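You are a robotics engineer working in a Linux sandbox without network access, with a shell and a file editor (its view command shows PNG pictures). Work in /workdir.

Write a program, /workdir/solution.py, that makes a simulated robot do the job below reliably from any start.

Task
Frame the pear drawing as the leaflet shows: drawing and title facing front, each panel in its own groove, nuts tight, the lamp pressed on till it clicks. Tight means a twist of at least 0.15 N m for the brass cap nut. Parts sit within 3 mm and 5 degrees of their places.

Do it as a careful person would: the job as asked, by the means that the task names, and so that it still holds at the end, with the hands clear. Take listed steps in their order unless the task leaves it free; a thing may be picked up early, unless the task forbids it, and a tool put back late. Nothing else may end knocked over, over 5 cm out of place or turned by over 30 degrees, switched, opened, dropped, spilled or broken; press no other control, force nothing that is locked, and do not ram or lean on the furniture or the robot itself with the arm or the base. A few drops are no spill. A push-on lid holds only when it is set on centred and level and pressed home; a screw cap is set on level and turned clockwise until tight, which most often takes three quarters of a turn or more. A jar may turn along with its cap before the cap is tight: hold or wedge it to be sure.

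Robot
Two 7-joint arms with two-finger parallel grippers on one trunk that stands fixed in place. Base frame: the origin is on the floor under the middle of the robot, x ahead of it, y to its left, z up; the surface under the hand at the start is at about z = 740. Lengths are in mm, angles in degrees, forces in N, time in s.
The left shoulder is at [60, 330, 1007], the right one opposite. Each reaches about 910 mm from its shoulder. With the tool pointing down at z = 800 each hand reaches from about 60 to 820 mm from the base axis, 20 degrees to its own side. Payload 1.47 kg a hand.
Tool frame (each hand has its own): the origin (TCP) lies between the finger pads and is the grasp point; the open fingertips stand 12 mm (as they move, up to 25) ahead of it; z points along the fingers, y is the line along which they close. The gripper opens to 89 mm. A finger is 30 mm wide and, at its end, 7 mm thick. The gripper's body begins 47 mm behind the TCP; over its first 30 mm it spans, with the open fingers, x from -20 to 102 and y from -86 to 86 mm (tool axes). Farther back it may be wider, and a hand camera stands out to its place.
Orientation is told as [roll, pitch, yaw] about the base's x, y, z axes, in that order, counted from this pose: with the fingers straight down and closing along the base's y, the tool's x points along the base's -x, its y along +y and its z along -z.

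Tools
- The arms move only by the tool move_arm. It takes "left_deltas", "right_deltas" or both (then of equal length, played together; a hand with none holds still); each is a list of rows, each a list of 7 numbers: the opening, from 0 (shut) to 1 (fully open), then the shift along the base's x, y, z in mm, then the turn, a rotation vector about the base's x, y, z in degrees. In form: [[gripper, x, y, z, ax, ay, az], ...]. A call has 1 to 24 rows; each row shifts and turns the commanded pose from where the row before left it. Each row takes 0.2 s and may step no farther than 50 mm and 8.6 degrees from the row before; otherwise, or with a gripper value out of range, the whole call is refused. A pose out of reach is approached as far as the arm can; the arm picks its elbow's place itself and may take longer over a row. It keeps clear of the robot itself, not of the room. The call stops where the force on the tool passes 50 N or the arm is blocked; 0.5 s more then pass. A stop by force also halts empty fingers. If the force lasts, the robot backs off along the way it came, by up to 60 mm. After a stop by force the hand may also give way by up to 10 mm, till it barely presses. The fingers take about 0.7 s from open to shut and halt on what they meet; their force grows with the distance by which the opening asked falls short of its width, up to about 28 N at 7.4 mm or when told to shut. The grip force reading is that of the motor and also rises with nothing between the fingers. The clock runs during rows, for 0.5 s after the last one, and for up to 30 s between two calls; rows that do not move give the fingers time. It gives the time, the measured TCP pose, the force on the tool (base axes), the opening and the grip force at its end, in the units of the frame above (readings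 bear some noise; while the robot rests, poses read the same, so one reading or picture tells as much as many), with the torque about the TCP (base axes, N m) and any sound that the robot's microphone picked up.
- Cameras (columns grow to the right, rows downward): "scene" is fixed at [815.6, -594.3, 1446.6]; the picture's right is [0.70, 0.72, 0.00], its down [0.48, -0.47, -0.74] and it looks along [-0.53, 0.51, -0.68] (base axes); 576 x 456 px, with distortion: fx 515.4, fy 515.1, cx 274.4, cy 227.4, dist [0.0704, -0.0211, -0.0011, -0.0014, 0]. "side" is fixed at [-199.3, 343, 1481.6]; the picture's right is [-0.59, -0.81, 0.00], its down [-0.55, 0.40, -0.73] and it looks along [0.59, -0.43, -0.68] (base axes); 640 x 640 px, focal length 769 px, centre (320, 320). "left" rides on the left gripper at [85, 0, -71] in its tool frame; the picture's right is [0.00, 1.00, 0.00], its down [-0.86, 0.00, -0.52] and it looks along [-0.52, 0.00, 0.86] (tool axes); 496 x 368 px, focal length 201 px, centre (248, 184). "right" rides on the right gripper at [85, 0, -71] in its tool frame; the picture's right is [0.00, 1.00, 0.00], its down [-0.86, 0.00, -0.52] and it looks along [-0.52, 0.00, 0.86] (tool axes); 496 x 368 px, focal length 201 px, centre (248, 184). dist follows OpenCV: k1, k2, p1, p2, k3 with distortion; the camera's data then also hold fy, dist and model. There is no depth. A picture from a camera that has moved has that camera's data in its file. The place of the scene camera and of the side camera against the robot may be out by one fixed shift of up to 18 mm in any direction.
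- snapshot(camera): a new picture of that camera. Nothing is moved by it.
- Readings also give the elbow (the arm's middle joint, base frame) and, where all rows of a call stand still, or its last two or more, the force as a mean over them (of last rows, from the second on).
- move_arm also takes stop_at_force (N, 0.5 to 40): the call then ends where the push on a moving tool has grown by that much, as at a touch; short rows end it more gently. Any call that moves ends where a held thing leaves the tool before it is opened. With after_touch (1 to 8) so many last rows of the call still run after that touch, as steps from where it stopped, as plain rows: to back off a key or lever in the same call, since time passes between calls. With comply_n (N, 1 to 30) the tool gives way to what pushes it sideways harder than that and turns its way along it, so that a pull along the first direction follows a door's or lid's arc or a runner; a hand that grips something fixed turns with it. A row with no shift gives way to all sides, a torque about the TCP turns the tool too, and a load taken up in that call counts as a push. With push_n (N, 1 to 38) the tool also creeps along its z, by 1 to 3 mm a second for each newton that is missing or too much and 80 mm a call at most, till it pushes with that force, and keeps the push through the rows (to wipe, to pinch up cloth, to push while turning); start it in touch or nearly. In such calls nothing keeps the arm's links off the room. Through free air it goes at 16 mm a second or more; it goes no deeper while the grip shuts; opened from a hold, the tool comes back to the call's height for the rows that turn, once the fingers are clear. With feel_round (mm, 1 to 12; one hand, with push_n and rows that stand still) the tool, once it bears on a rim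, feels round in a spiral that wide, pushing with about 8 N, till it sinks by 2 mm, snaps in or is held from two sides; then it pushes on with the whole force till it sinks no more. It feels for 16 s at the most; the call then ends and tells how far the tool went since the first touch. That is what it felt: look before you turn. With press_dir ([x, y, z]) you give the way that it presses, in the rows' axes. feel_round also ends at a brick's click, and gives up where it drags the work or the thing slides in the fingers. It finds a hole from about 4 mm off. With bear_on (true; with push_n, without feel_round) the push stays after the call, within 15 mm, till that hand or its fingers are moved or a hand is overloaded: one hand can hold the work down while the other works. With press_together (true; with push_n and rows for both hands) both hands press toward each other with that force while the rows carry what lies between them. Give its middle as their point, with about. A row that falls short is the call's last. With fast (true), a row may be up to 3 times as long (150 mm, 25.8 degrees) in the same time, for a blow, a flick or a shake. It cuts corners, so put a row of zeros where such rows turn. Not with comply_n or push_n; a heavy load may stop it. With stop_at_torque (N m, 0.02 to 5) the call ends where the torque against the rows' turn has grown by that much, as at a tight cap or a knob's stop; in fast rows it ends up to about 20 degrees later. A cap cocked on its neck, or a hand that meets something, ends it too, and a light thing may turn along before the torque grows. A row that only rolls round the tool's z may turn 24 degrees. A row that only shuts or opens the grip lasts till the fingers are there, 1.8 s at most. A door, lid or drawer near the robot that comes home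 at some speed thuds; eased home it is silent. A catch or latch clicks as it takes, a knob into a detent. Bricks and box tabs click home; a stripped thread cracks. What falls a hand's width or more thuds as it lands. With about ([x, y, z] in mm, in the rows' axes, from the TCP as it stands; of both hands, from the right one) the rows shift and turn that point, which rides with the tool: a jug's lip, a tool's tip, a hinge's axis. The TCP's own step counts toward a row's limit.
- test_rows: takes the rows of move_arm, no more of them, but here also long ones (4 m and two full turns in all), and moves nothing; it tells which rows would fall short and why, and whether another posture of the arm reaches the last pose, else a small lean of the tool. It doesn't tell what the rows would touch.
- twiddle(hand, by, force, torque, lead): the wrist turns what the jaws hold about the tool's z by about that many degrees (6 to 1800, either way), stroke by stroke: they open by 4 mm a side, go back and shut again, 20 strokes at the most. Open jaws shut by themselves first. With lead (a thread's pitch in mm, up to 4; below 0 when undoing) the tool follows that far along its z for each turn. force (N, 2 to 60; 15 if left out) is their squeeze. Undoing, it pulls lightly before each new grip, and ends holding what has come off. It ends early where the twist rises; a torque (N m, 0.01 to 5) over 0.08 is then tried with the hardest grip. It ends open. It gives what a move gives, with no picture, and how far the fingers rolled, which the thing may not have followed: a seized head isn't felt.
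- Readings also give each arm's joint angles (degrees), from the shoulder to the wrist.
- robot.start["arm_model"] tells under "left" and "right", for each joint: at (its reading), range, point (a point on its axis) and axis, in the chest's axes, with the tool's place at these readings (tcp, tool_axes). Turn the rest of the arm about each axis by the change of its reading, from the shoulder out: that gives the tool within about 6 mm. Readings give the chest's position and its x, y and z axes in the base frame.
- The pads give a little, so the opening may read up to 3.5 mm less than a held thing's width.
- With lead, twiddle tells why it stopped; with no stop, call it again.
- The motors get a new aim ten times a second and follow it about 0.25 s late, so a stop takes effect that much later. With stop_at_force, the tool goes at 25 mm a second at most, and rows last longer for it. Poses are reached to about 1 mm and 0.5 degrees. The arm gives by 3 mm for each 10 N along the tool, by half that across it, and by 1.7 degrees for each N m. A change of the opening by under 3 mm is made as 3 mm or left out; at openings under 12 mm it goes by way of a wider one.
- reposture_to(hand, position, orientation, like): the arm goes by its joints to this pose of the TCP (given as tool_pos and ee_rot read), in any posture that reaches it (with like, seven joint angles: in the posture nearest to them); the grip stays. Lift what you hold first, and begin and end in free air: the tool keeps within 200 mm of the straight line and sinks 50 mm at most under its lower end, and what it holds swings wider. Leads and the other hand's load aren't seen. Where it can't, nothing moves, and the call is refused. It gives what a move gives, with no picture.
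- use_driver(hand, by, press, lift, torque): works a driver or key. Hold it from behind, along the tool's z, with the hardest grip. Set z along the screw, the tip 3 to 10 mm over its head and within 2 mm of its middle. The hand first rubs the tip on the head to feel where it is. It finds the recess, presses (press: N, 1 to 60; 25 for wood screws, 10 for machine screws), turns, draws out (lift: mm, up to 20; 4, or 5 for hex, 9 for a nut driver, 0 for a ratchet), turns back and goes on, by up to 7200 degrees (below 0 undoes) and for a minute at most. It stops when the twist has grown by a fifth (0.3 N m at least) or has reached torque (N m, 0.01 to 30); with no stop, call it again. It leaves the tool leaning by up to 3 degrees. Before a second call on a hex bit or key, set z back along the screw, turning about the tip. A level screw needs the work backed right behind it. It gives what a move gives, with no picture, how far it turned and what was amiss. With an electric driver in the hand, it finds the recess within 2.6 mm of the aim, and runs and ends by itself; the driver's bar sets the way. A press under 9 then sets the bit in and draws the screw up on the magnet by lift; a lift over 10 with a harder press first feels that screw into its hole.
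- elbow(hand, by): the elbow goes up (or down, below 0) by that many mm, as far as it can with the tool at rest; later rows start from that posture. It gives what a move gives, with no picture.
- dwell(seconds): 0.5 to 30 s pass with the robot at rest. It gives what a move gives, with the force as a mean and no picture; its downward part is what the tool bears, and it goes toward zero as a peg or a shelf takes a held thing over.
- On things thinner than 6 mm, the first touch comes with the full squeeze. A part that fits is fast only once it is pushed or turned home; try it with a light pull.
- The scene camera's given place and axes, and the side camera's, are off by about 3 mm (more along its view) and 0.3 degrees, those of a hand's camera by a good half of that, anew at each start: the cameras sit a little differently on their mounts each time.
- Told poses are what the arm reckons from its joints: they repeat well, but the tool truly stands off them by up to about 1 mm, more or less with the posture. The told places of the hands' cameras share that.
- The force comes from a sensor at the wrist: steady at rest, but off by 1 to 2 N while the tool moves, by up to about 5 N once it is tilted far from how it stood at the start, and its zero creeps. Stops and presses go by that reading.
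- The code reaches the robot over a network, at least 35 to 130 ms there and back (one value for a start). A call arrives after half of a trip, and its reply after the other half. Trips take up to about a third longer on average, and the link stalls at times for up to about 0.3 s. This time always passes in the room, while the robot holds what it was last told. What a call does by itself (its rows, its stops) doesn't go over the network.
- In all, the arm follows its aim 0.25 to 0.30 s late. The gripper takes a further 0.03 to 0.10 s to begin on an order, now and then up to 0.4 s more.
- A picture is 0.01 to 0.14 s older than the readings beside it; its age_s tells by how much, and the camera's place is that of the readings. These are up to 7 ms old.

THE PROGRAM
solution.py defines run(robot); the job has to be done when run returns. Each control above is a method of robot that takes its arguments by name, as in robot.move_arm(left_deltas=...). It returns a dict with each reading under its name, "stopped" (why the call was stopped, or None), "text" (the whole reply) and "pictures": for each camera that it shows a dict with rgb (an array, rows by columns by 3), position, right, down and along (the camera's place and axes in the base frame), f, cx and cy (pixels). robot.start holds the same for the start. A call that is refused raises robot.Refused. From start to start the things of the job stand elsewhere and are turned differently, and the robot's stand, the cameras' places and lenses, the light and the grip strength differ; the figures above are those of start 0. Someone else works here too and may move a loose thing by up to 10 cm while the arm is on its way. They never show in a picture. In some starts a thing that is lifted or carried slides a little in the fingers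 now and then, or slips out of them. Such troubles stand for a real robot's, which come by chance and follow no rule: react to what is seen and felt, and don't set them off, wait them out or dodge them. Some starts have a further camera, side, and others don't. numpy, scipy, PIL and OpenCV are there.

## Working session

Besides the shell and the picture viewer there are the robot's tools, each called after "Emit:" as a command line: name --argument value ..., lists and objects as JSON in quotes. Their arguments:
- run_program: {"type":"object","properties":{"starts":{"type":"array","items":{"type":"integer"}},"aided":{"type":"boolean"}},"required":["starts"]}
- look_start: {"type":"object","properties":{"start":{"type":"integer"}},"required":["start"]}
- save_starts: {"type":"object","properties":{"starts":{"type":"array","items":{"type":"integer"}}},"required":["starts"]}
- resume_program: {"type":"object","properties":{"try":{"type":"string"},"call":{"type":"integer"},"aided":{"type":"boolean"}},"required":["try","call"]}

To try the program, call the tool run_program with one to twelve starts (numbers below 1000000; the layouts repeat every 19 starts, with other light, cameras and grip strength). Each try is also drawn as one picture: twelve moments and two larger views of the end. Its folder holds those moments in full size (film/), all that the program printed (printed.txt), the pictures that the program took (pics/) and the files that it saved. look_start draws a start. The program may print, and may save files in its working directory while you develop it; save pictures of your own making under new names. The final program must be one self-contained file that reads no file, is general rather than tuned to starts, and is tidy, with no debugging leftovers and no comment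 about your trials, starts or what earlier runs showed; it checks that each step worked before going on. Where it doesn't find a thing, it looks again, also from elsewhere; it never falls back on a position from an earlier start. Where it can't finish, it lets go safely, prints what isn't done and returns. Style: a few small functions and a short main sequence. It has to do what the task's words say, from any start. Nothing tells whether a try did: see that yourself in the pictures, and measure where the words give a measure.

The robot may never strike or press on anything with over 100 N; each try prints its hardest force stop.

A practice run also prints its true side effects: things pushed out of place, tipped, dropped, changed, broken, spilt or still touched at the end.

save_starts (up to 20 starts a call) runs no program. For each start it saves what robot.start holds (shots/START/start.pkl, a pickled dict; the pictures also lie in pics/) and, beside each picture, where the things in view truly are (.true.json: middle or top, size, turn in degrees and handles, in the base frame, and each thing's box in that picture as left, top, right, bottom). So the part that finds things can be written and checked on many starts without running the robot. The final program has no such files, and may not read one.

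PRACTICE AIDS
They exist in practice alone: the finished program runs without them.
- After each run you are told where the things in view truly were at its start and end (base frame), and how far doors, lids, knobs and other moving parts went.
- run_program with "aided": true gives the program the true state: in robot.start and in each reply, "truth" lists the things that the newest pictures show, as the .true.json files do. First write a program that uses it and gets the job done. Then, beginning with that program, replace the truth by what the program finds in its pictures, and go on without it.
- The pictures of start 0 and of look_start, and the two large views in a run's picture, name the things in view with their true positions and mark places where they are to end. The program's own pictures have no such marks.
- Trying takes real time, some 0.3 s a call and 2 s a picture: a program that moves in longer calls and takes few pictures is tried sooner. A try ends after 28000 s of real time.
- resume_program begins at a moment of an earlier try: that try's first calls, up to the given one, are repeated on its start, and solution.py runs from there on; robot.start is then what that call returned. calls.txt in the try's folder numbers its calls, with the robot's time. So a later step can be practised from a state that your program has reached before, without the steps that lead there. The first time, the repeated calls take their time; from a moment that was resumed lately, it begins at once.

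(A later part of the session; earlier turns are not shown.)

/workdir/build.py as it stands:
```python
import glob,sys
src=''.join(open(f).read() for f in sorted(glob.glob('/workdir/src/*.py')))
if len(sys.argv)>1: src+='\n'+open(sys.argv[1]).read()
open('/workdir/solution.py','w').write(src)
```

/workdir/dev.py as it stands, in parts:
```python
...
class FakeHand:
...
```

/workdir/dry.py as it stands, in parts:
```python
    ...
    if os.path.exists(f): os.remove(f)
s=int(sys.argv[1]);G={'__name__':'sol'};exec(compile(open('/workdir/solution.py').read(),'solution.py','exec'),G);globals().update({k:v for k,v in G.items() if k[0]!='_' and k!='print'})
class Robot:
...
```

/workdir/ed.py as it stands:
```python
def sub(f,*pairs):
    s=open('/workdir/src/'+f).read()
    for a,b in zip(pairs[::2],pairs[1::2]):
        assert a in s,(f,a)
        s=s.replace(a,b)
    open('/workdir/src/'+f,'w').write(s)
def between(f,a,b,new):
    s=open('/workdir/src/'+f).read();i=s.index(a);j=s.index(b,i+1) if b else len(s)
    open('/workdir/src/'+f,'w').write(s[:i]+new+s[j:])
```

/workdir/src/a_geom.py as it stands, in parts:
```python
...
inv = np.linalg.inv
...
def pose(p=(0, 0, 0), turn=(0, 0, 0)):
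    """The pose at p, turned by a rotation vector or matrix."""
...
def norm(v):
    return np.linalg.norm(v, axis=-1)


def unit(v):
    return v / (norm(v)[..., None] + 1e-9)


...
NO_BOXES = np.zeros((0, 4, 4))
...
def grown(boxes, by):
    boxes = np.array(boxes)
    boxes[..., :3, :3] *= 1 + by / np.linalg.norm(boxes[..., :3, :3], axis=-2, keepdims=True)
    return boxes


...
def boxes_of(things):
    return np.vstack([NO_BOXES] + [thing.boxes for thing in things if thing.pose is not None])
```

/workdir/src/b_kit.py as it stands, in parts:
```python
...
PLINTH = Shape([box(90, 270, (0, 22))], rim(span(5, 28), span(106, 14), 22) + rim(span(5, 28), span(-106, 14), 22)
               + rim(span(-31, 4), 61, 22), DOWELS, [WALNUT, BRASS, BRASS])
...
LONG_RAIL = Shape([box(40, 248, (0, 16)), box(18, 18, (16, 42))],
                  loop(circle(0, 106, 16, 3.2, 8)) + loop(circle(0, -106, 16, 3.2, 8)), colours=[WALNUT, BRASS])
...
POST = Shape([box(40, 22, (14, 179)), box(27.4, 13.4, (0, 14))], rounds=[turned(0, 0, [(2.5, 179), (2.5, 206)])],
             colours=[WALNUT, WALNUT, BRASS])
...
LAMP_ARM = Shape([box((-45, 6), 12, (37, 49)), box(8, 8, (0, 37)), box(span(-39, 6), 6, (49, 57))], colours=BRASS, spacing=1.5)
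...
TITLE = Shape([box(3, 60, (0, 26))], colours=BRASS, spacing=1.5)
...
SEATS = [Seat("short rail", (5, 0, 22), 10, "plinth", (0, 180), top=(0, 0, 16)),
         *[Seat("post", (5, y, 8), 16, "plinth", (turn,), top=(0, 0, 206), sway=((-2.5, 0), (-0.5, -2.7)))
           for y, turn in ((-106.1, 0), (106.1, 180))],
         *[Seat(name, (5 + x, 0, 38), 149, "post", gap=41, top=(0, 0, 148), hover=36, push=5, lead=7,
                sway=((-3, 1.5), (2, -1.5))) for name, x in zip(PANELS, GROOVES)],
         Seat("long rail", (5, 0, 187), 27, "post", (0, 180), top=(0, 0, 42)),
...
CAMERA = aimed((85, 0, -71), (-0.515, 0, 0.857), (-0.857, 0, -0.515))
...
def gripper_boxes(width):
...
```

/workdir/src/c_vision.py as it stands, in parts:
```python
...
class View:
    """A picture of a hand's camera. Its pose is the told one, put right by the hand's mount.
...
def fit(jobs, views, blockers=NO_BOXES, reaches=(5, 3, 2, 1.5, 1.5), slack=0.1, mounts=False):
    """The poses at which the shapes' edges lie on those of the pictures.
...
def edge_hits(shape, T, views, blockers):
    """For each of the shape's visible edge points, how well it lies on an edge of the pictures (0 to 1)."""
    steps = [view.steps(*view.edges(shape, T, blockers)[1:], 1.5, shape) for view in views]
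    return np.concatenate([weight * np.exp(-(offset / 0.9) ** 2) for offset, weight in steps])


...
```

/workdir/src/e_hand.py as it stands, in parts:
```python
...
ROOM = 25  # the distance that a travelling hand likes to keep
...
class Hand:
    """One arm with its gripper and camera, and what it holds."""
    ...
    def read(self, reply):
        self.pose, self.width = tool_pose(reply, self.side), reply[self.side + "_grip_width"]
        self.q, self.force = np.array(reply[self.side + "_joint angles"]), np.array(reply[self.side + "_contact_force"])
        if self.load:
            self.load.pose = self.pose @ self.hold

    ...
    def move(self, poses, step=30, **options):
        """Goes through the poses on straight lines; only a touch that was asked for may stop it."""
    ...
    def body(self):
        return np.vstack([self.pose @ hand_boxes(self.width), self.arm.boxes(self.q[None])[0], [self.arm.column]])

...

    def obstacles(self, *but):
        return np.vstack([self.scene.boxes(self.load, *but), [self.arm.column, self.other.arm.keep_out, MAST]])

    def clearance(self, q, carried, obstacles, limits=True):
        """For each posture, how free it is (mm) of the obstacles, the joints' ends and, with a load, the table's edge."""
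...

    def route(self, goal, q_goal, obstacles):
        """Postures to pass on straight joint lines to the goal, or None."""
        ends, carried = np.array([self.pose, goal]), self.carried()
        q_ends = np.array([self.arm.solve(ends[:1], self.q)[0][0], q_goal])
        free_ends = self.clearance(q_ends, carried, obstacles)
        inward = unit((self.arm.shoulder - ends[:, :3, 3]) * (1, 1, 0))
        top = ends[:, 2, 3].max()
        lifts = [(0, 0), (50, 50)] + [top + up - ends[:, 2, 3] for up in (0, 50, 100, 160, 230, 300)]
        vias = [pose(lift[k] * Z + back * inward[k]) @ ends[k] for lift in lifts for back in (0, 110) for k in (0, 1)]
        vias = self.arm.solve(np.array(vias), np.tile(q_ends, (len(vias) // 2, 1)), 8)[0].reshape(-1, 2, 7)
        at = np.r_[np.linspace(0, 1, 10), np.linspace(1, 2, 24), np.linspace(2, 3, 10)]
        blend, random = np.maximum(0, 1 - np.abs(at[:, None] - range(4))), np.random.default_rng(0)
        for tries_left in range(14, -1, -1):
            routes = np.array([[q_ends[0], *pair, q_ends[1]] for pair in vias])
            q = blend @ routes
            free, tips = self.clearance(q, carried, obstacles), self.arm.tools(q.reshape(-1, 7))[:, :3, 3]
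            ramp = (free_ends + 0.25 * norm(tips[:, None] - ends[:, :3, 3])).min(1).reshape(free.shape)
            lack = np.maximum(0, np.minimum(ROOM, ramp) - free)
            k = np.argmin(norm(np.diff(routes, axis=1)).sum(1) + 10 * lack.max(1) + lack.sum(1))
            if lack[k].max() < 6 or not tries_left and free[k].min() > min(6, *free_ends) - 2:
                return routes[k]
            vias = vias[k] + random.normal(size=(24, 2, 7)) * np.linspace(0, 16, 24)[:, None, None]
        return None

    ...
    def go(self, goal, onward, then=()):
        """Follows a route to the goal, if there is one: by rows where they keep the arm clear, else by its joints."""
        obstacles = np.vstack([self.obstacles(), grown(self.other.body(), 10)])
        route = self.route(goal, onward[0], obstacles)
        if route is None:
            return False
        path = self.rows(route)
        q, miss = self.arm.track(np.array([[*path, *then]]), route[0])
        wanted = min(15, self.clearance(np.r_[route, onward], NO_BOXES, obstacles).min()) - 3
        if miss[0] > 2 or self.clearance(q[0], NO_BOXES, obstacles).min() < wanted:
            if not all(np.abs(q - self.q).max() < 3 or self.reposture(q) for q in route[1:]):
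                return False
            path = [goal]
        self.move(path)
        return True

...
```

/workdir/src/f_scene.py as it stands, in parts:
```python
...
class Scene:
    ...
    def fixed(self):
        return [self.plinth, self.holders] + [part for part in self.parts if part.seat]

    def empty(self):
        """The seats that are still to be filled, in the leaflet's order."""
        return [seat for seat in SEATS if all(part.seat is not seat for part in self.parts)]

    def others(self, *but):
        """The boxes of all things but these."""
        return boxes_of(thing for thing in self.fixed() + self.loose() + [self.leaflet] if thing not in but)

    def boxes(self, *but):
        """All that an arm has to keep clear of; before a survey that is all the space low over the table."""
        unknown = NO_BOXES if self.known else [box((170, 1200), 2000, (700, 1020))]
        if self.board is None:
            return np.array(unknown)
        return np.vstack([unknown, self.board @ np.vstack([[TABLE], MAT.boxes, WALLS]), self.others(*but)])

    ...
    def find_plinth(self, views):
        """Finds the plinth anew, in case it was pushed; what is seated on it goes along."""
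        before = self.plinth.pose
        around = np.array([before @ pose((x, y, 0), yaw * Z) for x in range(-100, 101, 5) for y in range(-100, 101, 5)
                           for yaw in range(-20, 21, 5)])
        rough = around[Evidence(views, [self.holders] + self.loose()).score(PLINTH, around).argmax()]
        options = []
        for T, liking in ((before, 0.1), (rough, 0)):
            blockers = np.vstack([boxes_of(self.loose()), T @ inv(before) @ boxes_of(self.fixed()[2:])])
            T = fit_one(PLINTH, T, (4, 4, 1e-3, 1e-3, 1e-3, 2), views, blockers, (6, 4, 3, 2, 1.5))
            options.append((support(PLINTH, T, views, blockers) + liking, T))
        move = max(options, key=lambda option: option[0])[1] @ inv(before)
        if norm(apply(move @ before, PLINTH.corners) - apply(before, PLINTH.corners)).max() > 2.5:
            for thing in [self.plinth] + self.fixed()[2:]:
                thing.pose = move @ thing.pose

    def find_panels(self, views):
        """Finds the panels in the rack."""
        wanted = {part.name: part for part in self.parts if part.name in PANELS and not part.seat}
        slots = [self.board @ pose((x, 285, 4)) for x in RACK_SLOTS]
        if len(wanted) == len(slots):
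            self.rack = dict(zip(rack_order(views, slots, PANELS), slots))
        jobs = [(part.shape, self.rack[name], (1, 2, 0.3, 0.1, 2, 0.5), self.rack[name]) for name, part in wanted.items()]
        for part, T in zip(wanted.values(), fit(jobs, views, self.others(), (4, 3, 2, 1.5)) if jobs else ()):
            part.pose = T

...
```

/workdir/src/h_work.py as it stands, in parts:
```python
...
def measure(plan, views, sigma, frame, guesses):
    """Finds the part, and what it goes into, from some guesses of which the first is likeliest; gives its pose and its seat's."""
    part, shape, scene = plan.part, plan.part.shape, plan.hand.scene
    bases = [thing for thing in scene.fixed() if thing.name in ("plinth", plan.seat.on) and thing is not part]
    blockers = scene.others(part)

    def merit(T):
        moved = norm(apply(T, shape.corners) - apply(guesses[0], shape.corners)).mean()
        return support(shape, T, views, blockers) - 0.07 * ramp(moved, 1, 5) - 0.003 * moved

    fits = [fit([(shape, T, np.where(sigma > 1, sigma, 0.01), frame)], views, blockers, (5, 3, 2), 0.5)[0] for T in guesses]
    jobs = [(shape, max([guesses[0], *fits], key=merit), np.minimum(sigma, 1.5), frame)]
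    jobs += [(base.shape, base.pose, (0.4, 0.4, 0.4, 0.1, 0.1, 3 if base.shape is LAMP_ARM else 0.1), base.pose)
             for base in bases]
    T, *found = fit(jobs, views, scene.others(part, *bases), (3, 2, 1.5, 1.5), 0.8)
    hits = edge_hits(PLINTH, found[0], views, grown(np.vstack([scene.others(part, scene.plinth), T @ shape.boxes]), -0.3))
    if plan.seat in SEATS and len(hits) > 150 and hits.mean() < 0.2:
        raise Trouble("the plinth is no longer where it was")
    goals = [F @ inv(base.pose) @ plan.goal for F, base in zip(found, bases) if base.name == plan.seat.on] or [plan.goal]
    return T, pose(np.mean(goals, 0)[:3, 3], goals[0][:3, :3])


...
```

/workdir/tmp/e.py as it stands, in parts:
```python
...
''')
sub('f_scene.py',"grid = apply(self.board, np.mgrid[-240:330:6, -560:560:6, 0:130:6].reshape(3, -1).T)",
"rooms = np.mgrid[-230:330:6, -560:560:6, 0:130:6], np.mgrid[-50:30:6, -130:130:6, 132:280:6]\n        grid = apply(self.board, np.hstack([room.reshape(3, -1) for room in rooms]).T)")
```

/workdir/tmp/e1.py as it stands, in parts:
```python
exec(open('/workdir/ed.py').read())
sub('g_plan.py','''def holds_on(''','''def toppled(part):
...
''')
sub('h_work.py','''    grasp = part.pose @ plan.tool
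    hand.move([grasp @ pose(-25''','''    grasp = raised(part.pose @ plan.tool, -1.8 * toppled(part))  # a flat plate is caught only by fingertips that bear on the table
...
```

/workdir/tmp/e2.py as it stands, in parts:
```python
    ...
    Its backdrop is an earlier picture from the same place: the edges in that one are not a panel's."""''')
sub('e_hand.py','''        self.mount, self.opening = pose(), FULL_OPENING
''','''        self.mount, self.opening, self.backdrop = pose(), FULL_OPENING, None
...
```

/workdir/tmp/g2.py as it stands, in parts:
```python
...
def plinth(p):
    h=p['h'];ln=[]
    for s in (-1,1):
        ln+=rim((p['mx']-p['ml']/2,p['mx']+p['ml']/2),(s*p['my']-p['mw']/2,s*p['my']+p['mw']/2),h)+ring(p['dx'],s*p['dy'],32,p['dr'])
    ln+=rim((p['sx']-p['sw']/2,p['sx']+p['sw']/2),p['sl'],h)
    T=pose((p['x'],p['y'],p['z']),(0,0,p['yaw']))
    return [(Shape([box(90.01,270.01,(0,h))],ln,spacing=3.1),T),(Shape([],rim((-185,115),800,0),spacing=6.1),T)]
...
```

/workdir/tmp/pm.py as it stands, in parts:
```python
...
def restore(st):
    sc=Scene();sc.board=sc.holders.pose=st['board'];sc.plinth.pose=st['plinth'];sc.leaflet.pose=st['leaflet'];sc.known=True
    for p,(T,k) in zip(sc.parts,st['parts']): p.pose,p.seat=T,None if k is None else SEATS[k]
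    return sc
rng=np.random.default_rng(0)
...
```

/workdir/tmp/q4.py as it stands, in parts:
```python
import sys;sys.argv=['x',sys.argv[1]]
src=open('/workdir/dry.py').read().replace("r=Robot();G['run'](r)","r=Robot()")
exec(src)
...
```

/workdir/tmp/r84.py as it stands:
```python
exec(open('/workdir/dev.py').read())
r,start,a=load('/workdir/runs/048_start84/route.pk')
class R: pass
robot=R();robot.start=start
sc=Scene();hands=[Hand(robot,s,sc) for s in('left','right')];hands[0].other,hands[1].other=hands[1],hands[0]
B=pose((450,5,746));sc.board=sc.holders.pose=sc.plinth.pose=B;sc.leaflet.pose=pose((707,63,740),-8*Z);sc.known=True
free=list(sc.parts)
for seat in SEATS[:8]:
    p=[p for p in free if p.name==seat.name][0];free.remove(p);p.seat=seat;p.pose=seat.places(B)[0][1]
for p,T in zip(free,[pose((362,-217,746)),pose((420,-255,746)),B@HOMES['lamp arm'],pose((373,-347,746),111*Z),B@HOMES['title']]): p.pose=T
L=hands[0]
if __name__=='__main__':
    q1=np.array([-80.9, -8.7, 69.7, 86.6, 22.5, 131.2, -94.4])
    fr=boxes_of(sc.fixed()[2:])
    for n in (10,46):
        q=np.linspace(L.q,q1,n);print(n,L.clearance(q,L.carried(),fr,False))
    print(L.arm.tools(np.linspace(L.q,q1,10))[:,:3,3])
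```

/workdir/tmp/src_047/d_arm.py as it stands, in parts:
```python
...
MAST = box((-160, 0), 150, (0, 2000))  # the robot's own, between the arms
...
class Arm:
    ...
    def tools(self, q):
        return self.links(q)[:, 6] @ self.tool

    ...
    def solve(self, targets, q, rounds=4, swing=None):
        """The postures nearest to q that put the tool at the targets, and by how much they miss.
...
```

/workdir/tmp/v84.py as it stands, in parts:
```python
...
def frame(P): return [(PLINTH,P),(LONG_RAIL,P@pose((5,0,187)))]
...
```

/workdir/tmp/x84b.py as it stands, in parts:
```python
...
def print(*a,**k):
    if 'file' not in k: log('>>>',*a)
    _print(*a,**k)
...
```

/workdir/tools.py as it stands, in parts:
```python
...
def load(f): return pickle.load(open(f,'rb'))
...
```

```bash
cd /workdir && python - <<'E'
exec(open('/workdir/ed.py').read())
sub('f_scene.py',
'''    def empty(self):
''','''    def frame(self):
        """The plinth and what is seated on it."""
        return [self.plinth] + [part for part in self.parts if part.seat]

    def empty(self):
''',
'''        return [self.plinth, self.holders] + [part for part in self.parts if part.seat]
''','''        return self.frame() + [self.holders]
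''',
"boxes_of(self.fixed()[2:])","boxes_of(self.frame()[1:])",
"for thing in [self.plinth] + self.fixed()[2:]:","for thing in self.frame():",
'''    def find_panels(self, views):
''','''    def frame_moved(self, T, views):
        """Whether the frame's edges show hardly better with the plinth at this pose than a little aside."""
        def hits(x, y):
            return np.concatenate([edge_hits(thing.shape, T @ pose((x, y, 0)) @ inv(self.plinth.pose) @ thing.pose, views,
                                             grown(self.others(thing), -0.3))
                                   for thing in self.frame() if thing.shape in (PLINTH, POST, LONG_RAIL)])

        here = hits(0, 0)
        return (len(here) > 150 and here.mean() < 0.3
                and here.mean() < 1.5 * np.concatenate([hits(x, y) for x in (-9, 9) for y in (-9, 9)]).mean())

    def find_panels(self, views):
''')
sub('h_work.py',
'''    T, *found = fit(jobs, views, scene.others(part, *bases), (3, 2, 1.5, 1.5), 0.8)
    hits = edge_hits(PLINTH, found[0], views, grown(np.vstack([scene.others(part, scene.plinth), T @ shape.boxes]), -0.3))
    if plan.seat in SEATS and len(hits) > 150 and hits.mean() < 0.2:
''','''    T, *found = fit(jobs, views, scene.others(part, *bases), (3, 2, 1.5, 1.5), 0.8)
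    if plan.seat in SEATS and scene.frame_moved(found[0], views):
''')
between('e_hand.py','    def route(self, goal, q_goal, obstacles):','        inward = unit(','''    def margins(self, q, carried):
        """As clearance, in two rows, so that a lack in one excuses none in the other: the things, and the robot itself."""
        robot = np.vstack([self.stand(), grown(self.other.body(), 10)])
        return np.array([self.clearance(q, carried, self.scene.boxes(self.load), False), self.clearance(q, carried, robot)])

    def route(self, goal, q_goal):
        """Postures to pass on straight joint lines to the goal, or None."""
        ends, carried = np.array([self.pose, goal]), self.carried()
        q_ends = np.array([self.arm.solve(ends[:1], self.q)[0][0], q_goal])
        free_ends = self.margins(q_ends, carried)
''')
sub('e_hand.py',
'''    def obstacles(self, *but):
        return np.vstack([self.scene.boxes(self.load, *but), [self.arm.column, self.other.arm.keep_out, MAST]])
''','''    def stand(self):
        """The robot's parts that don't move."""
        return [self.arm.column, self.other.arm.keep_out, MAST]

    def obstacles(self, *but):
        return np.vstack([self.scene.boxes(self.load, *but), self.stand()])
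''',
'''            free, tips = self.clearance(q, carried, obstacles), self.arm.tools(q.reshape(-1, 7))[:, :3, 3]
            ramp = (free_ends + 0.25 * norm(tips[:, None] - ends[:, :3, 3])).min(1).reshape(free.shape)
            lack = np.maximum(0, np.minimum(ROOM, ramp) - free)
''','''            free, tips = self.margins(q, carried), self.arm.tools(q.reshape(-1, 7))[:, :3, 3]
            wanted = (free_ends[:, None] + 0.25 * norm(tips[:, None] - ends[:, :3, 3])).min(-1).reshape(free.shape)
            lack = np.maximum(0, np.minimum(ROOM, wanted) - free).max(0)
''',
"not tries_left and free[k].min() > min(6, *free_ends) - 2:","not tries_left and (free[:, k].min(1) > free_ends.min(1, initial=6) - 2).all():",
'''        obstacles = np.vstack([self.obstacles(), grown(self.other.body(), 10)])
        route = self.route(goal, onward[0], obstacles)
''','''        route = self.route(goal, onward[0])
''',
'''        wanted = min(15, self.clearance(np.r_[route, onward], NO_BOXES, obstacles).min()) - 3
        if miss[0] > 2 or self.clearance(q[0], NO_BOXES, obstacles).min() < wanted:
''','''        wanted = self.margins(np.r_[route, onward], NO_BOXES).min(1, initial=15) - 3
        if miss[0] > 2 or (self.margins(q[0], NO_BOXES).min(1) < wanted).any():
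''')
E
grep -n "fixed()" src/*.py | cut -c1-170; sed -n 30,80p dry.py
```

```text
src/f_scene.py:77:        return boxes_of(thing for thing in self.fixed() + self.loose() + [self.leaflet] if thing not in but)
src/f_scene.py:101:        self.leaflet.pose = find_leaflet(self.board, Evidence(views, self.fixed() + self.loose()))
src/f_scene.py:102:        evidence, floor = Evidence(views, self.fixed() + self.loose() + [self.leaflet]), self.board[2, 3] - 6
src/f_scene.py:222:    lie = hunt(shape, Evidence(views, scene.fixed() + scene.loose()), around, scene.floor([middle])[0], blockers)[1]
src/h_work.py:36:    bases = [thing for thing in scene.fixed() if thing.name in ("plinth", plan.seat.on) and thing is not part]
        r.t+=.6
        if 'feel_foot' in names and stop_at_force==4: r.T[h]=raised(r.T[h],7);return r.rep(stopped="row's line")
        if 'press' in names and stop_at_force: return r.rep(stopped="row's line",heard='snap')
        return r.rep()
    def reposture_to(r,hand,position,orientation,like):
        r.T[hand]=tool_pose({'a_tool_pos':position,'a_ee_rot':orientation},'a');r.q[hand]=np.array(like);r.t+=3;return r.rep()
    def twiddle(r,hand,**k): r.t+=150;r.w[hand]=36;r.k=getattr(r,'k',0)+1;return r.rep(stopped=None if r.k%5 else 'the twist at the wrist rose to the torque asked for',**{'fingers rolled':450})
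    def dwell(r,**k): return r.rep()
    def snapshot(r,camera):
        C=r.T[camera]@CAMERA;r.t+=.6
        return r.rep(pictures={camera:dict(rgb=np.full((368,496,3),250 if '<genexpr>' in [f.name for f in traceback.extract_stack()] else 99,np.uint8),position=C[:3,3],right=C[:3,0],down=C[:3,1],along=C[:3,2],f=201,cx=248,cy=184)})
B,L,P=pickle.load(open(f'/workdir/tmp/scene{s}.pk','rb'))
def find(sc,views):
    if not sc.known:
        sc.board=sc.plinth.pose=sc.holders.pose=B;sc.leaflet.pose=L;sc.known=True
        for p,T in zip(sc.parts,P): p.pose=T
        sc.rack={p.name:p.pose for p in sc.parts}
Scene.find=find;G['find_lie']=lambda *a:None;G['find_board']=lambda v:B;G['support']=lambda *a:np.float64(.6);G['edge_hits']=lambda *a:np.full(200,.6)
r=Robot();G['run'](r);print(s,'clock',round(r.t),'calls',r.n)
```

```bash
cd /workdir && python build.py && cat > tmp/pm3.py <<'E'
__name__='x'
exec(open('/workdir/tmp/pm.py').read())
def test(sc,part,views,move):
    built=sc.frame();old=[t.pose for t in built]
    for t in built: t.pose=move@t.pose
    P=sc.plinth.pose
    F=fit([(PLINTH,P,(0.4,0.4,0.4,0.1,0.1,0.1),P)],views,sc.others(sc.plinth),(3,2,1.5,1.5),0.8)[0]
    r=sc.frame_moved(F,views)
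    for t,T in zip(built,old): t.pose=T
    return bool(r)
out=[]
for run in sys.argv[1:]:
    for f in sorted(glob.glob(f'/workdir/runs/{run}/m*.pk')):
        m=load(f)
        if m.get('seat') is None or 'plinth' not in m['state']: continue
        sc=restore(m['state']);hs={k:FakeHand(k) for k in('left','right')}
        for k in hs: hs[k].mount=m['state']['mounts'][k]
        views=[View(p,hs[k],rb) for p,k,rb in m['views']];part=sc.parts[m['part']];P=sc.plinth.pose
        a=rng.uniform(0,7);mv=P@pose(rng.uniform(10,60)*np.array([np.cos(a),np.sin(a),0]),rng.normal()*6*Z)@inv(P)
        out.append((test(sc,part,views,pose()),test(sc,part,views,mv)))
        if out[-1][0]: print('false alarm',f,m['seat'])
print(len(out),np.mean(out,0))
E
(OMP_NUM_THREADS=1 python tmp/pm3.py 046_start{76,77,78,79} 041_start{64,65,66,67,68} & OMP_NUM_THREADS=1 python tmp/pm3.py 046_start{80,92,93,94} 041_start{69,70,71,72,74,75}; wait)
cat > tmp/r84c.py <<'E'
__name__='x'
exec(open('/workdir/tmp/r84.py').read())
goal,qg,obs=a;rng=np.random.default_rng(0);q0=L.q.copy()
for i in range(10):
    L.q=q0+rng.normal(size=7)*(i>0)*1.5;L.pose=L.arm.tools(L.q[None])[0]
    t=time.time();R=L.route(goal,qg)
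    if R is None: print(None);continue
    fine=np.vstack([np.linspace(x,y,80) for x,y in zip(R,R[1:])])
    print(R[1].round(),R[2].round(),L.margins(fine,L.carried()).min(1),round(time.time()-t,1))
import json
from PIL import Image
def view(f):
    p=json.load(open(f[:-4]+'.json'));p['rgb']=np.array(Image.open(f).convert('RGB'))
    v=View(p,FakeHand(),NO_BOXES); v.robot_boxes=grown(v.told@inv(CAMERA)@gripper_boxes(24 if 'right' in f else 52),1.5);return v
for ps in (('376_right','378_left'),('383_left','384_right'),('387_left','388_right')):
    vs=[view(f'/workdir/runs/047_start84/pics/{p}.png') for p in ps]
    F=fit([(PLINTH,B,(0.4,0.4,0.4,0.1,0.1,0.1),B)],vs,sc.others(sc.plinth),(3,2,1.5,1.5),0.8)[0]
    print(ps,sc.frame_moved(F,vs))
E
python tmp/r84c.py
```

```text
false alarm /workdir/runs/046_start94/m573.pk 12
397 [0.   0.96]
false alarm /workdir/runs/041_start68/m545.pk 12
459 [0.  0.9]
[ -97.  -17.   97.   35.   24.  130. -106.] [ -28.   -5.  -24.   45.   -4.  161. -119.] [ 25.  -85.8] 0.1
[-70.  -8. 107. 106.  43.  50. -90.] [ -10.  -24.   -6.   86.    2.  118. -117.] [ 25.   -95.03] 0.1
[-64.  38.  81. 127.   5. 141. -89.] [ -28.   30.   14.   71.  -20.  124. -105.] [ 14.08 -76.6 ] 0.4
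[-77. -25. 128.  75.   9.  85. -75.] [ -28.  -27.  -24.  116.   -4.  112. -119.] [ 25.   -97.54] 0.1
[-66. -20. 122. 107.  -4.  41. -56.] [ -45.  -20.   20.   99.   -0.  101. -121.] [ 25.   -80.94] 0.1
[-79. -24. 127.  77.  11.  84. -70.] [ -28.  -27.  -24.  116.   -4.  112. -119.] [ 25.   -88.69] 0.1
[-64. -18. 124. 107.  -2.  42. -54.] [ -45.  -20.   20.   99.   -0.  101. -121.] [ 25. -96.] 0.1
[-63. -20. 121. 107.  -2.  38. -56.] [ -45.  -20.   20.   99.   -0.  101. -121.] [ 25.  -94.9] 0.1
[-82. -26. 131.  70.   9.  81. -67.] [ -28.  -27.  -24.  116.   -4.  112. -119.] [ 25.   -87.97] 0.1
[-80. -24. 127.  76.  11.  88. -76.] [ -28.  -27.  -24.  116.   -4.  112. -119.] [ 25.   -78.04] 0.1
('376_right', '378_left') True
('383_left', '384_right') True
('387_left', '388_right') True
```

```bash
cd /workdir && cat > tmp/pm4.py <<'E'
__name__='x'
exec(open('/workdir/tmp/pm.py').read())
def test(sc,seat,views,move):
    built=sc.frame();old=[t.pose for t in built]
    for t in built: t.pose=move@t.pose
    bases=[t for t in built if t.name in('plinth',seat.on)]
    found=fit([(b.shape,b.pose,(0.4,0.4,0.4,0.1,0.1,3 if b.shape is LAMP_ARM else 0.1),b.pose) for b in bases],views,sc.others(*bases),(3,2,1.5,1.5),0.8)
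    def hits(x,y): return np.concatenate([edge_hits(b.shape,pose((x,y,0))@F,views,grown(sc.others(b),-0.3)) for F,b in zip(found,bases)])
    h=hits(0,0);c=np.concatenate([hits(x,y) for x in(-9,9) for y in(-9,9)])
    for t,T in zip(built,old): t.pose=T
    return len(h),h.sum()/(len(h)+1e-9),c.sum()/(len(c)+1e-9)
if len(sys.argv)>2:
  out=[]
  for run in sys.argv[2:]:
    for f in sorted(glob.glob(f'/workdir/runs/{run}/m*.pk')):
        m=load(f)
        if m.get('seat') is None or 'plinth' not in m['state']: continue
        sc=restore(m['state']);hs={k:FakeHand(k) for k in('left','right')}
        for k in hs: hs[k].mount=m['state']['mounts'][k]
        views=[View(p,hs[k],rb) for p,k,rb in m['views']];P=sc.plinth.pose;seat=SEATS[m['seat']]
        a=rng.uniform(0,7);mv=P@pose(rng.uniform(10,60)*np.array([np.cos(a),np.sin(a),0]),rng.normal()*6*Z)@inv(P)
        out.append((f[14:],m['seat'],test(sc,seat,views,pose()),test(sc,seat,views,mv)))
  pickle.dump(out,open(sys.argv[1],'wb'))
E
(OMP_NUM_THREADS=1 python tmp/pm4.py tmp/pm1.pk 046_start{76,77,78,79} 041_start{64,65,66,67,68} & OMP_NUM_THREADS=1 python tmp/pm4.py tmp/pm2.pk 046_start{80,92,93,94} 041_start{69,70,71,72,74,75}; wait); python - <<'E'
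import pickle,numpy as np
o=pickle.load(open('/workdir/tmp/pm1.pk','rb'))+pickle.load(open('/workdir/tmp/pm2.pk','rb'))
for r in o:
    if r[2][0]>150 and (r[2][1]<0.4 or r[2][1]<2*r[2][2]): print(r[:2],np.round(r[2],2).tolist(),round(r[2][1]/r[2][2],2))
B=np.array([r[3] for r in o]);S=np.array([r[1] for r in o])
for t in(.28,.3,.33):
    for k in(1.4,1.5,1.6):
        d=(B[:,0]>150)&(B[:,1]<t)&(B[:,1]<k*B[:,2]);print(t,k,d.mean().round(2),[d[S==s].mean().round(2).item() for s in range(13)])
E
```

```text
('046_start76/m119.pk', 2) [339.0, 0.62, 0.33] 1.88
('046_start76/m122.pk', 2) [310.0, 0.56, 0.32] 1.76
('046_start76/m125.pk', 2) [312.0, 0.57, 0.32] 1.78
('046_start76/m130.pk', 2) [377.0, 0.56, 0.31] 1.82
('046_start76/m321.pk', 7) [457.0, 0.55, 0.28] 1.96
('046_start76/m324.pk', 7) [445.0, 0.54, 0.29] 1.9
('046_start76/m327.pk', 7) [419.0, 0.55, 0.29] 1.88
('046_start76/m353.pk', 8) [219.0, 0.3, 0.25] 1.22
('046_start76/m356.pk', 8) [154.0, 0.24, 0.22] 1.07
('046_start76/m388.pk', 9) [760.0, 0.42, 0.26] 1.6
('046_start76/m391.pk', 9) [784.0, 0.43, 0.26] 1.65
('046_start76/m461.pk', 11) [351.0, 0.36, 0.2] 1.78
('046_start76/m464.pk', 11) [373.0, 0.4, 0.19] 2.06
('046_start76/m467.pk', 11) [356.0, 0.33, 0.22] 1.49
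('046_start76/m470.pk', 11) [356.0, 0.32, 0.21] 1.52
('046_start76/m473.pk', 11) [290.0, 0.35, 0.19] 1.91
('046_start76/m628.pk', 12) [218.0, 0.36, 0.08] 4.48
('046_start76/m631.pk', 12) [200.0, 0.31, 0.08] 4.0
('046_start79/m100.pk', 1) [243.0, 0.39, 0.17] 2.29
('046_start79/m106.pk', 1) [246.0, 0.4, 0.16] 2.55
('046_start79/m112.pk', 1) [243.0, 0.39, 0.16] 2.47
('046_start79/m146.pk', 3) [1174.0, 0.54, 0.28] 1.92
('046_start79/m423.pk', 10) [853.0, 0.38, 0.21] 1.84
('046_start79/m43.pk', 0) [442.0, 0.58, 0.31] 1.89
('041_start64/m519.pk', 12) [400.0, 0.38, 0.21] 1.81
('041_start65/m291.pk', 7) [525.0, 0.69, 0.46] 1.48
('041_start65/m294.pk', 7) [466.0, 0.69, 0.5] 1.37
('041_start65/m297.pk', 7) [401.0, 0.71, 0.51] 1.39
('041_start65/m302.pk', 7) [553.0, 0.73, 0.39] 1.87
('041_start67/m102.pk', 1) [236.0, 0.4, 0.07] 5.47
('041_start67/m105.pk', 1) [241.0, 0.35, 0.08] 4.54
('041_start67/m253.pk', 7) [442.0, 0.39, 0.26] 1.47
('041_start67/m256.pk', 7) [430.0, 0.41, 0.27] 1.53
('041_start67/m259.pk', 7) [403.0, 0.42, 0.29] 1.48
('041_start67/m99.pk', 1) [257.0, 0.39, 0.08] 5.1
('041_start68/m542.pk', 12) [425.0, 0.33, 0.17] 1.95
('041_start68/m545.pk', 12) [382.0, 0.35, 0.31] 1.13
('046_start93/m465.pk', 12) [419.0, 0.38, 0.13] 2.95
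('046_start94/m573.pk', 12) [341.0, 0.37, 0.27] 1.39
('041_start72/m286.pk', 7) [357.0, 0.75, 0.41] 1.84
('041_start72/m289.pk', 7) [289.0, 0.74, 0.43] 1.74
('041_start72/m292.pk', 7) [261.0, 0.76, 0.42] 1.82
0.28 1.4 0.86 [0.95, 0.65, 0.89, 0.88, 0.95, 0.94, 0.85, 0.81, 0.95, 0.85, 0.91, 0.88, 0.88]
0.28 1.5 0.89 [0.97, 0.69, 0.92, 0.89, 0.95, 0.96, 0.87, 0.84, 0.98, 0.91, 0.93, 0.91, 0.91]
0.28 1.6 0.9 [0.99, 0.71, 0.93, 0.89, 0.96, 0.96, 0.87, 0.85, 0.98, 0.94, 0.94, 0.92, 0.94]
0.3 1.4 0.88 [0.95, 0.66, 0.89, 0.93, 0.95, 0.96, 0.95, 0.85, 0.95, 0.85, 0.93, 0.88, 0.88]
0.3 1.5 0.91 [0.97, 0.7, 0.92, 0.95, 0.95, 0.98, 0.97, 0.89, 0.98, 0.91, 0.94, 0.91, 0.91]
0.3 1.6 0.93 [0.99, 0.72, 0.93, 0.95, 0.98, 0.98, 0.97, 0.9, 0.98, 0.94, 0.95, 0.94, 0.94]
0.33 1.4 0.89 [0.95, 0.66, 0.89, 0.93, 0.95, 0.96, 0.97, 0.92, 0.95, 0.85, 0.93, 0.88, 0.88]
0.33 1.5 0.92 [0.99, 0.7, 0.92, 0.95, 0.96, 0.98, 0.98, 0.95, 0.98, 0.91, 0.94, 0.91, 0.91]
0.33 1.6 0.94 [1.0, 0.72, 0.93, 0.95, 1.0, 0.98, 0.98, 0.97, 0.98, 0.94, 0.95, 0.94, 0.94]
```

```bash
cd /workdir && python - <<'E'
exec(open('/workdir/ed.py').read())
sub('f_scene.py','''    def frame_moved(self, T, views):
        """Whether the frame's edges show hardly better with the plinth at this pose than a little aside."""
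''','''    def frame_moved(self, T, views, least):
        """Whether under this share of the frame's edges show with the plinth at T, and hardly more than a little aside."""
''',"here.mean() < 0.3\n","here.mean() < least\n")
sub('h_work.py',"scene.frame_moved(found[0], views):","scene.frame_moved(found[0], views, 0.2 if shape is TITLE else 0.28):")
E
sed -i 's/sc.frame_moved(F,views)/sc.frame_moved(F,views,.2 if part.shape is TITLE else .28)/' tmp/pm3.py; sed -i 's/sc.frame_moved(F,vs)/sc.frame_moved(F,vs,.28)/' tmp/r84c.py; python tmp/r84c.py | tail -3
ls -d runs/03[5-9]_* runs/040_* | while read d; do n=$(ls $d/m*.pk 2>/dev/null | wc -l); [ $n -gt 30 ] && basename $d; done | tr '\n' ' ' > tmp/older.txt; cat tmp/older.txt; echo
set -- $(cat tmp/older.txt); h=$(( $# / 2 )); (OMP_NUM_THREADS=1 timeout 500 python tmp/pm3.py 046_start94 "${@:1:$h}" & OMP_NUM_THREADS=1 timeout 500 python tmp/pm3.py 041_start68 "${@:$((h+1))}"; wait) 2>&1 | tail -20
```

```text
('376_right', '378_left') True
('383_left', '384_right') True
('387_left', '388_right') True
035_start74 035_start75 038_start58 038_start59 038_start61 040_start59 
244 [0.   0.93]
458 [0.   0.82]
```

```bash
cd /workdir && python build.py && python - <<'E'
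s=open('/workdir/dry.py').read()
s=s.replace("r=Robot();G['run'](r);print(s,'clock',round(r.t),'calls',r.n)","""A=[];N=[0,0];_rt=Hand.route;_rp=Robot.reposture_to
def route(h,goal,qg):
    R=_rt(h,goal,qg)
    if R is None: N[0]+=1;return R
    f=h.margins(np.vstack([np.linspace(x,y,70) for x,y in zip(R,R[1:])]),h.carried())[0]
    A.append((round(float(f.min()),1),round(float(min(f[0],f[-1])),1)));return R
def rp(*a,**k): N[1]+=1;return _rp(*a,**k)
Hand.route=route;Robot.reposture_to=rp
r=Robot();G['run'](r);print(s,'clock',round(r.t),'calls',r.n,'routes',len(A),'none',N[0],'repost',N[1],'tight',sorted(a for a in A if a[0]<min(12,a[1]-1))[:4])""")
open('/workdir/tmp/dryaudit.py','w').write(s)
E
ls tmp/scene*.pk | tr '\n' ' '; echo; (for l in 0 1 2 4 5 6 7 8 9 10 11 12 13 14 15 16 17 18; do [ -f tmp/scene$l.pk ] && echo $l; done) | OMP_NUM_THREADS=1 xargs -P2 -I{} sh -c 'python tmp/dryaudit.py {} 2>&1 | tail -4 | tr "\n" "|"; echo' > tmp/audit.txt; cat tmp/audit.txt
```

```text
tmp/scene0.pk tmp/scene1.pk tmp/scene10.pk tmp/scene11.pk tmp/scene12.pk tmp/scene14.pk tmp/scene15.pk tmp/scene16.pk tmp/scene17.pk tmp/scene18.pk tmp/scene2.pk tmp/scene3.pk tmp/scene32.pk tmp/scene4.pk tmp/scene5.pk tmp/scene6.pk tmp/scene7.pk tmp/scene8.pk tmp/scene9.pk 
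Still running in the background as job /tmp/bash_jobs.1000/85b1efca62d2 (pid 10698).
```

```bash
cd /workdir; cat tmp/audit.txt; for i in $(seq 55); do [ -f /tmp/bash_jobs.1000/85b1efca62d2/rc ] && break; sleep 10; done; echo ---; cat tmp/audit.txt
```

```text
The drawing is framed.|1 clock 2316 calls 536 routes 77 none 0 repost 6 tight []|
Trouble: the right hand finds no way|The drawing is framed.|0 clock 2581 calls 685 routes 104 none 1 repost 9 tight [(10.1, 25.0)]|
The drawing is framed.|2 clock 2568 calls 692 routes 101 none 0 repost 3 tight [(4.3, 5.9), (10.1, 14.5), (10.7, 14.4), (11.5, 14.5)]|
The drawing is framed.|4 clock 2462 calls 592 routes 85 none 0 repost 6 tight [(6.4, 8.4), (9.8, 14.5)]|
The drawing is framed.|5 clock 2326 calls 501 routes 77 none 0 repost 9 tight []|
The drawing is framed.|6 clock 2301 calls 512 routes 77 none 0 repost 3 tight []|
Trouble: the nut is not in sight|Trouble: the nut is not in sight|Not done: nut, lamp arm, lamp, title|7 clock 1975 calls 722 routes 196 none 0 repost 1 tight [(-3.7, -1.7), (4.9, 6.0), (9.4, 14.4)]|
The drawing is framed.|8 clock 2330 calls 539 routes 79 none 0 repost 4 tight [(4.8, 6.0), (6.7, 8.4)]|
The drawing is framed.|9 clock 2215 calls 456 routes 71 none 0 repost 9 tight [(5.5, 8.4)]|
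The drawing is framed.|10 clock 2158 calls 440 routes 66 none 0 repost 1 tight [(5.9, 8.4)]|
The drawing is framed.|11 clock 2316 calls 519 routes 79 none 0 repost 9 tight []|
The drawing is framed.|12 clock 2389 calls 579 routes 84 none 0 repost 16 tight [(4.2, 5.9), (4.9, 6.0), (5.5, 8.6)]|
---
The drawing is framed.|1 clock 2316 calls 536 routes 77 none 0 repost 6 tight []|
Trouble: the right hand finds no way|The drawing is framed.|0 clock 2581 calls 685 routes 104 none 1 repost 9 tight [(10.1, 25.0)]|
The drawing is framed.|2 clock 2568 calls 692 routes 101 none 0 repost 3 tight [(4.3, 5.9), (10.1, 14.5), (10.7, 14.4), (11.5, 14.5)]|
The drawing is framed.|4 clock 2462 calls 592 routes 85 none 0 repost 6 tight [(6.4, 8.4), (9.8, 14.5)]|
The drawing is framed.|5 clock 2326 calls 501 routes 77 none 0 repost 9 tight []|
The drawing is framed.|6 clock 2301 calls 512 routes 77 none 0 repost 3 tight []|
Trouble: the nut is not in sight|Trouble: the nut is not in sight|Not done: nut, lamp arm, lamp, title|7 clock 1975 calls 722 routes 196 none 0 repost 1 tight [(-3.7, -1.7), (4.9, 6.0), (9.4, 14.4)]|
The drawing is framed.|8 clock 2330 calls 539 routes 79 none 0 repost 4 tight [(4.8, 6.0), (6.7, 8.4)]|
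The drawing is framed.|9 clock 2215 calls 456 routes 71 none 0 repost 9 tight [(5.5, 8.4)]|
The drawing is framed.|10 clock 2158 calls 440 routes 66 none 0 repost 1 tight [(5.9, 8.4)]|
The drawing is framed.|11 clock 2316 calls 519 routes 79 none 0 repost 9 tight []|
The drawing is framed.|12 clock 2389 calls 579 routes 84 none 0 repost 16 tight [(4.2, 5.9), (4.9, 6.0), (5.5, 8.6)]|
The drawing is framed.|14 clock 2301 calls 507 routes 74 none 0 repost 3 tight [(1.7, 2.9), (4.2, 5.9), (6.0, 8.4), (11.1, 25.0)]|
Trouble: the left hand finds no way|The drawing is framed.|15 clock 2357 calls 519 routes 87 none 1 repost 3 tight [(0.2, 7.3), (6.4, 7.7)]|
The drawing is framed.|17 clock 2290 calls 485 routes 75 none 0 repost 0 tight [(4.4, 6.0), (11.8, 14.5)]|
The drawing is framed.|16 clock 2363 calls 545 routes 84 none 0 repost 2 tight [(0.8, 2.9)]|
The drawing is framed.|18 clock 2336 calls 520 routes 81 none 0 repost 3 tight [(5.8, 8.5), (6.3, 8.4)]|
```

```bash
cd /workdir && python - <<'E'
s=open('/workdir/tmp/dryaudit.py').read()
s=s.replace("exec(compile(open('/workdir/solution.py').read(),","exec(compile(open('/workdir/solution.py').read().replace('''[:, None, None]\n        return None''','''[:, None, None]\n        print('NONE',self.side,self.load and self.load.name,ends[:,:3,3].round().tolist(),q_ends.round().tolist(),free_ends.round(1).tolist(),free[:,k].round().astype(int).tolist(),[f.name for f in __import__('traceback').extract_stack()][2:])\n        return None'''),")
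s=s.replace("    A.append(","    if f.min()<min(4,f[0]-4,f[-1]-4): print('TIGHT',h.side,h.load and h.load.name,f.argmin(),f[:12].round(),f[-12:].round(),[x.name for x in traceback.extract_stack()][2:])\n    A.append(")
open('/workdir/tmp/dryaudit2.py','w').write(s)
E
(OMP_NUM_THREADS=1 python tmp/dryaudit2.py 0 > tmp/a0.txt 2>&1 & OMP_NUM_THREADS=1 python tmp/dryaudit2.py 15 > tmp/a15.txt 2>&1; wait); cat tmp/a0.txt tmp/a15.txt
```

```text
NONE right title [[551.0, 258.0, 816.0], [361.0, -94.0, 826.0]] [[63.0, 70.0, -0.0, 46.0, -61.0, 66.0, 106.0], [55.0, -4.0, 0.0, 160.0, -106.0, 45.0, 151.0]] [[25.0, 5.2], [25.0, 25.0]] [[25, 25, 25, 25, 25, 25, 25, 25, 25, 25, 25, 25, 25, 25, 25, 25, 25, 25, 25, 25, 25, 25, 25, 25, 25, 25, 25, 25, 25, 25, 25, 25, 25, 25, 25, 25, 25, 25, 25, 25, 18, 3, 4, 5], [25, 25, 25, 25, 25, 25, 25, 25, 25, 25, 25, 25, 25, 25, 25, 25, 25, 25, 25, 25, 25, 25, 25, 25, 25, 25, 25, 25, 25, 25, 18, 20, 23, 19, 19, 25, 25, 25, 25, 25, 25, 25, 25, 25]] ['place', 'travel', 'go', 'route', 'route']
Trouble: the right hand finds no way
The drawing is framed.
0 clock 2581 calls 685 routes 104 none 1 repost 9 tight [(10.1, 25.0)]
TIGHT right post 4 [ 7.  6.  4.  1.  0.  4.  7. 11. 14. 18. 19. 22.] [25. 25. 25. 23. 21. 19. 17. 15. 14. 13. 12. 11.] ['place', 'travel', 'go', 'route']
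NONE left title [[241.0, -137.0, 822.0], [361.0, -45.0, 826.0]] [[88.0, 28.0, -12.0, 153.0, 14.0, -53.0, 6.0], [68.0, 14.0, 0.0, 137.0, -89.0, 49.0, 143.0]] [[25.0, 5.2], [23.4, 25.0]] [[25, 25, 25, 25, 25, 25, 25, 25, 25, 25, 25, 25, 25, 25, 25, 25, 25, 25, 25, 25, 25, 25, 25, 25, 25, 25, 25, 25, 25, 25, 25, 25, 25, 25, 25, 25, 25, 25, 12, 10, 16, -1, -9, 5], [23, 24, 25, 25, 25, 25, 25, 25, 25, 25, 25, 25, 25, 25, 25, 25, 25, 25, 25, 25, 25, 25, 25, 25, 25, 25, 25, 25, 25, 23, 19, 14, 10, 7, 7, 24, 25, 25, 25, 25, 25, 25, 25, 25]] ['place', 'travel', 'go', 'route', 'route']
Trouble: the left hand finds no way
The drawing is framed.
15 clock 2357 calls 519 routes 87 none 1 repost 3 tight [(0.2, 7.3), (6.4, 7.7)]
```

```bash
cd /workdir && python - <<'E'
exec(open('/workdir/ed.py').read())
between('e_hand.py','    def margins(self, q, carried):','    def route(','''    def margins(self, q, carried):
        """The clearance of the things alone, and with the robot's own parts: being near those is no excuse for grazing a thing."""
        things = self.clearance(q, carried, self.scene.boxes(self.load), False)
        robot = self.clearance(q, carried, np.vstack([self.stand(), grown(self.other.body(), 10)]))
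        return np.array([things, np.minimum(things, robot)])

''')
E
python build.py; awk 'length>130' solution.py; python tmp/r84c.py; (OMP_NUM_THREADS=1 python tmp/dryaudit2.py 0 > tmp/a0.txt 2>&1 & OMP_NUM_THREADS=1 python tmp/dryaudit2.py 15 > tmp/a15.txt 2>&1; wait); cut -c1-420 tmp/a0.txt tmp/a15.txt
```

```text
        """The clearance of the things alone, and with the robot's own parts: being near those is no excuse for grazing a thing."""
[ -97.  -17.   97.   35.   24.  130. -106.] [ -28.   -5.  -24.   45.   -4.  161. -119.] [ 25.  -85.8] 0.1
[-70.  -8. 107. 106.  43.  50. -90.] [ -10.  -24.   -6.   86.    2.  118. -117.] [ 25.   -95.03] 0.1
[-64.  38.  81. 127.   5. 141. -89.] [ -28.   30.   14.   71.  -20.  124. -105.] [ 14.08 -76.6 ] 0.4
[-77. -25. 128.  75.   9.  85. -75.] [ -28.  -27.  -24.  116.   -4.  112. -119.] [ 25.   -97.54] 0.1
[-66. -20. 122. 107.  -4.  41. -56.] [ -45.  -20.   20.   99.   -0.  101. -121.] [ 25.   -80.94] 0.1
[-79. -24. 127.  77.  11.  84. -70.] [ -28.  -27.  -24.  116.   -4.  112. -119.] [ 25.   -88.69] 0.1
[-64. -18. 124. 107.  -2.  42. -54.] [ -45.  -20.   20.   99.   -0.  101. -121.] [ 25. -96.] 0.1
[-63. -20. 121. 107.  -2.  38. -56.] [ -45.  -20.   20.   99.   -0.  101. -121.] [ 25.  -94.9] 0.1
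[-82. -26. 131.  70.   9.  81. -67.] [ -28.  -27.  -24.  116.   -4.  112. -119.] [ 25.   -87.97] 0.1
[-80. -24. 127.  76.  11.  88. -76.] [ -28.  -27.  -24.  116.   -4.  112. -119.] [ 25.   -78.04] 0.1
('376_right', '378_left') True
('383_left', '384_right') True
('387_left', '388_right') True
NONE right title [[551.0, 258.0, 816.0], [361.0, -94.0, 826.0]] [[63.0, 70.0, -0.0, 46.0, -61.0, 66.0, 106.0], [55.0, -4.0, 0.0, 160.0, -106.0, 45.0, 151.0]] [[25.0, 5.2], [25.0, 5.2]] [[25, 25, 25, 25, 25, 25, 25, 25, 25, 25, 25, 25, 25, 25, 25, 25, 25, 25, 25, 25, 25, 25, 25, 25, 25, 25, 25, 25, 25, 25, 25, 25, 25, 25, 25, 25, 25, 25, 25, 25, 18, 3, 4, 5], [25, 25, 25, 25, 25, 25, 25, 25, 25, 25, 25, 25, 25, 25, 25
Trouble: the right hand finds no way
The drawing is framed.
0 clock 2581 calls 685 routes 104 none 1 repost 9 tight [(10.1, 25.0)]
TIGHT right post 4 [ 7.  6.  4.  1.  0.  4.  7. 11. 14. 18. 19. 22.] [25. 25. 25. 23. 21. 19. 17. 15. 14. 13. 12. 11.] ['place', 'travel', 'go', 'route']
NONE left title [[241.0, -137.0, 822.0], [361.0, -45.0, 826.0]] [[88.0, 28.0, -12.0, 153.0, 14.0, -53.0, 6.0], [68.0, 14.0, 0.0, 137.0, -89.0, 49.0, 143.0]] [[25.0, 5.2], [23.4, 5.2]] [[25, 25, 25, 25, 25, 25, 25, 25, 25, 25, 25, 25, 25, 25, 25, 25, 25, 25, 25, 25, 25, 25, 25, 25, 25, 25, 25, 25, 25, 25, 25, 25, 25, 25, 25, 25, 25, 25, 12, 10, 16, -1, -9, 5], [23, 24, 25, 25, 25, 25, 25, 25, 25, 25, 25, 25, 25, 25, 2
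Trouble: the left hand finds no way
The drawing is framed.
15 clock 2357 calls 519 routes 87 none 1 repost 3 tight [(0.2, 7.3), (6.4, 7.7)]
```

```bash
cd /workdir && python - <<'E'
exec(open('/workdir/ed.py').read())
sub('e_hand.py','''"""The clearance of the things alone, and with the robot's own parts: being near those is no excuse for grazing a thing."""''',
'''"""The clearance of the things alone, and with the robot's own parts: being near those must not excuse a graze."""''')
E
python build.py; awk 'length>130' solution.py; diff <(cat src/*.py) solution.py && python -c "import ast;ast.parse(open('solution.py').read());print('clean')"; grep -n "open(\|pickle\|import " solution.py; cp -r src tmp/src_050
```

```text
clean
7:import copy
8:import functools
9:import itertools
10:from dataclasses import dataclass
12:import cv2
13:import numpy as np
14:from scipy.spatial.transform import Rotation
```

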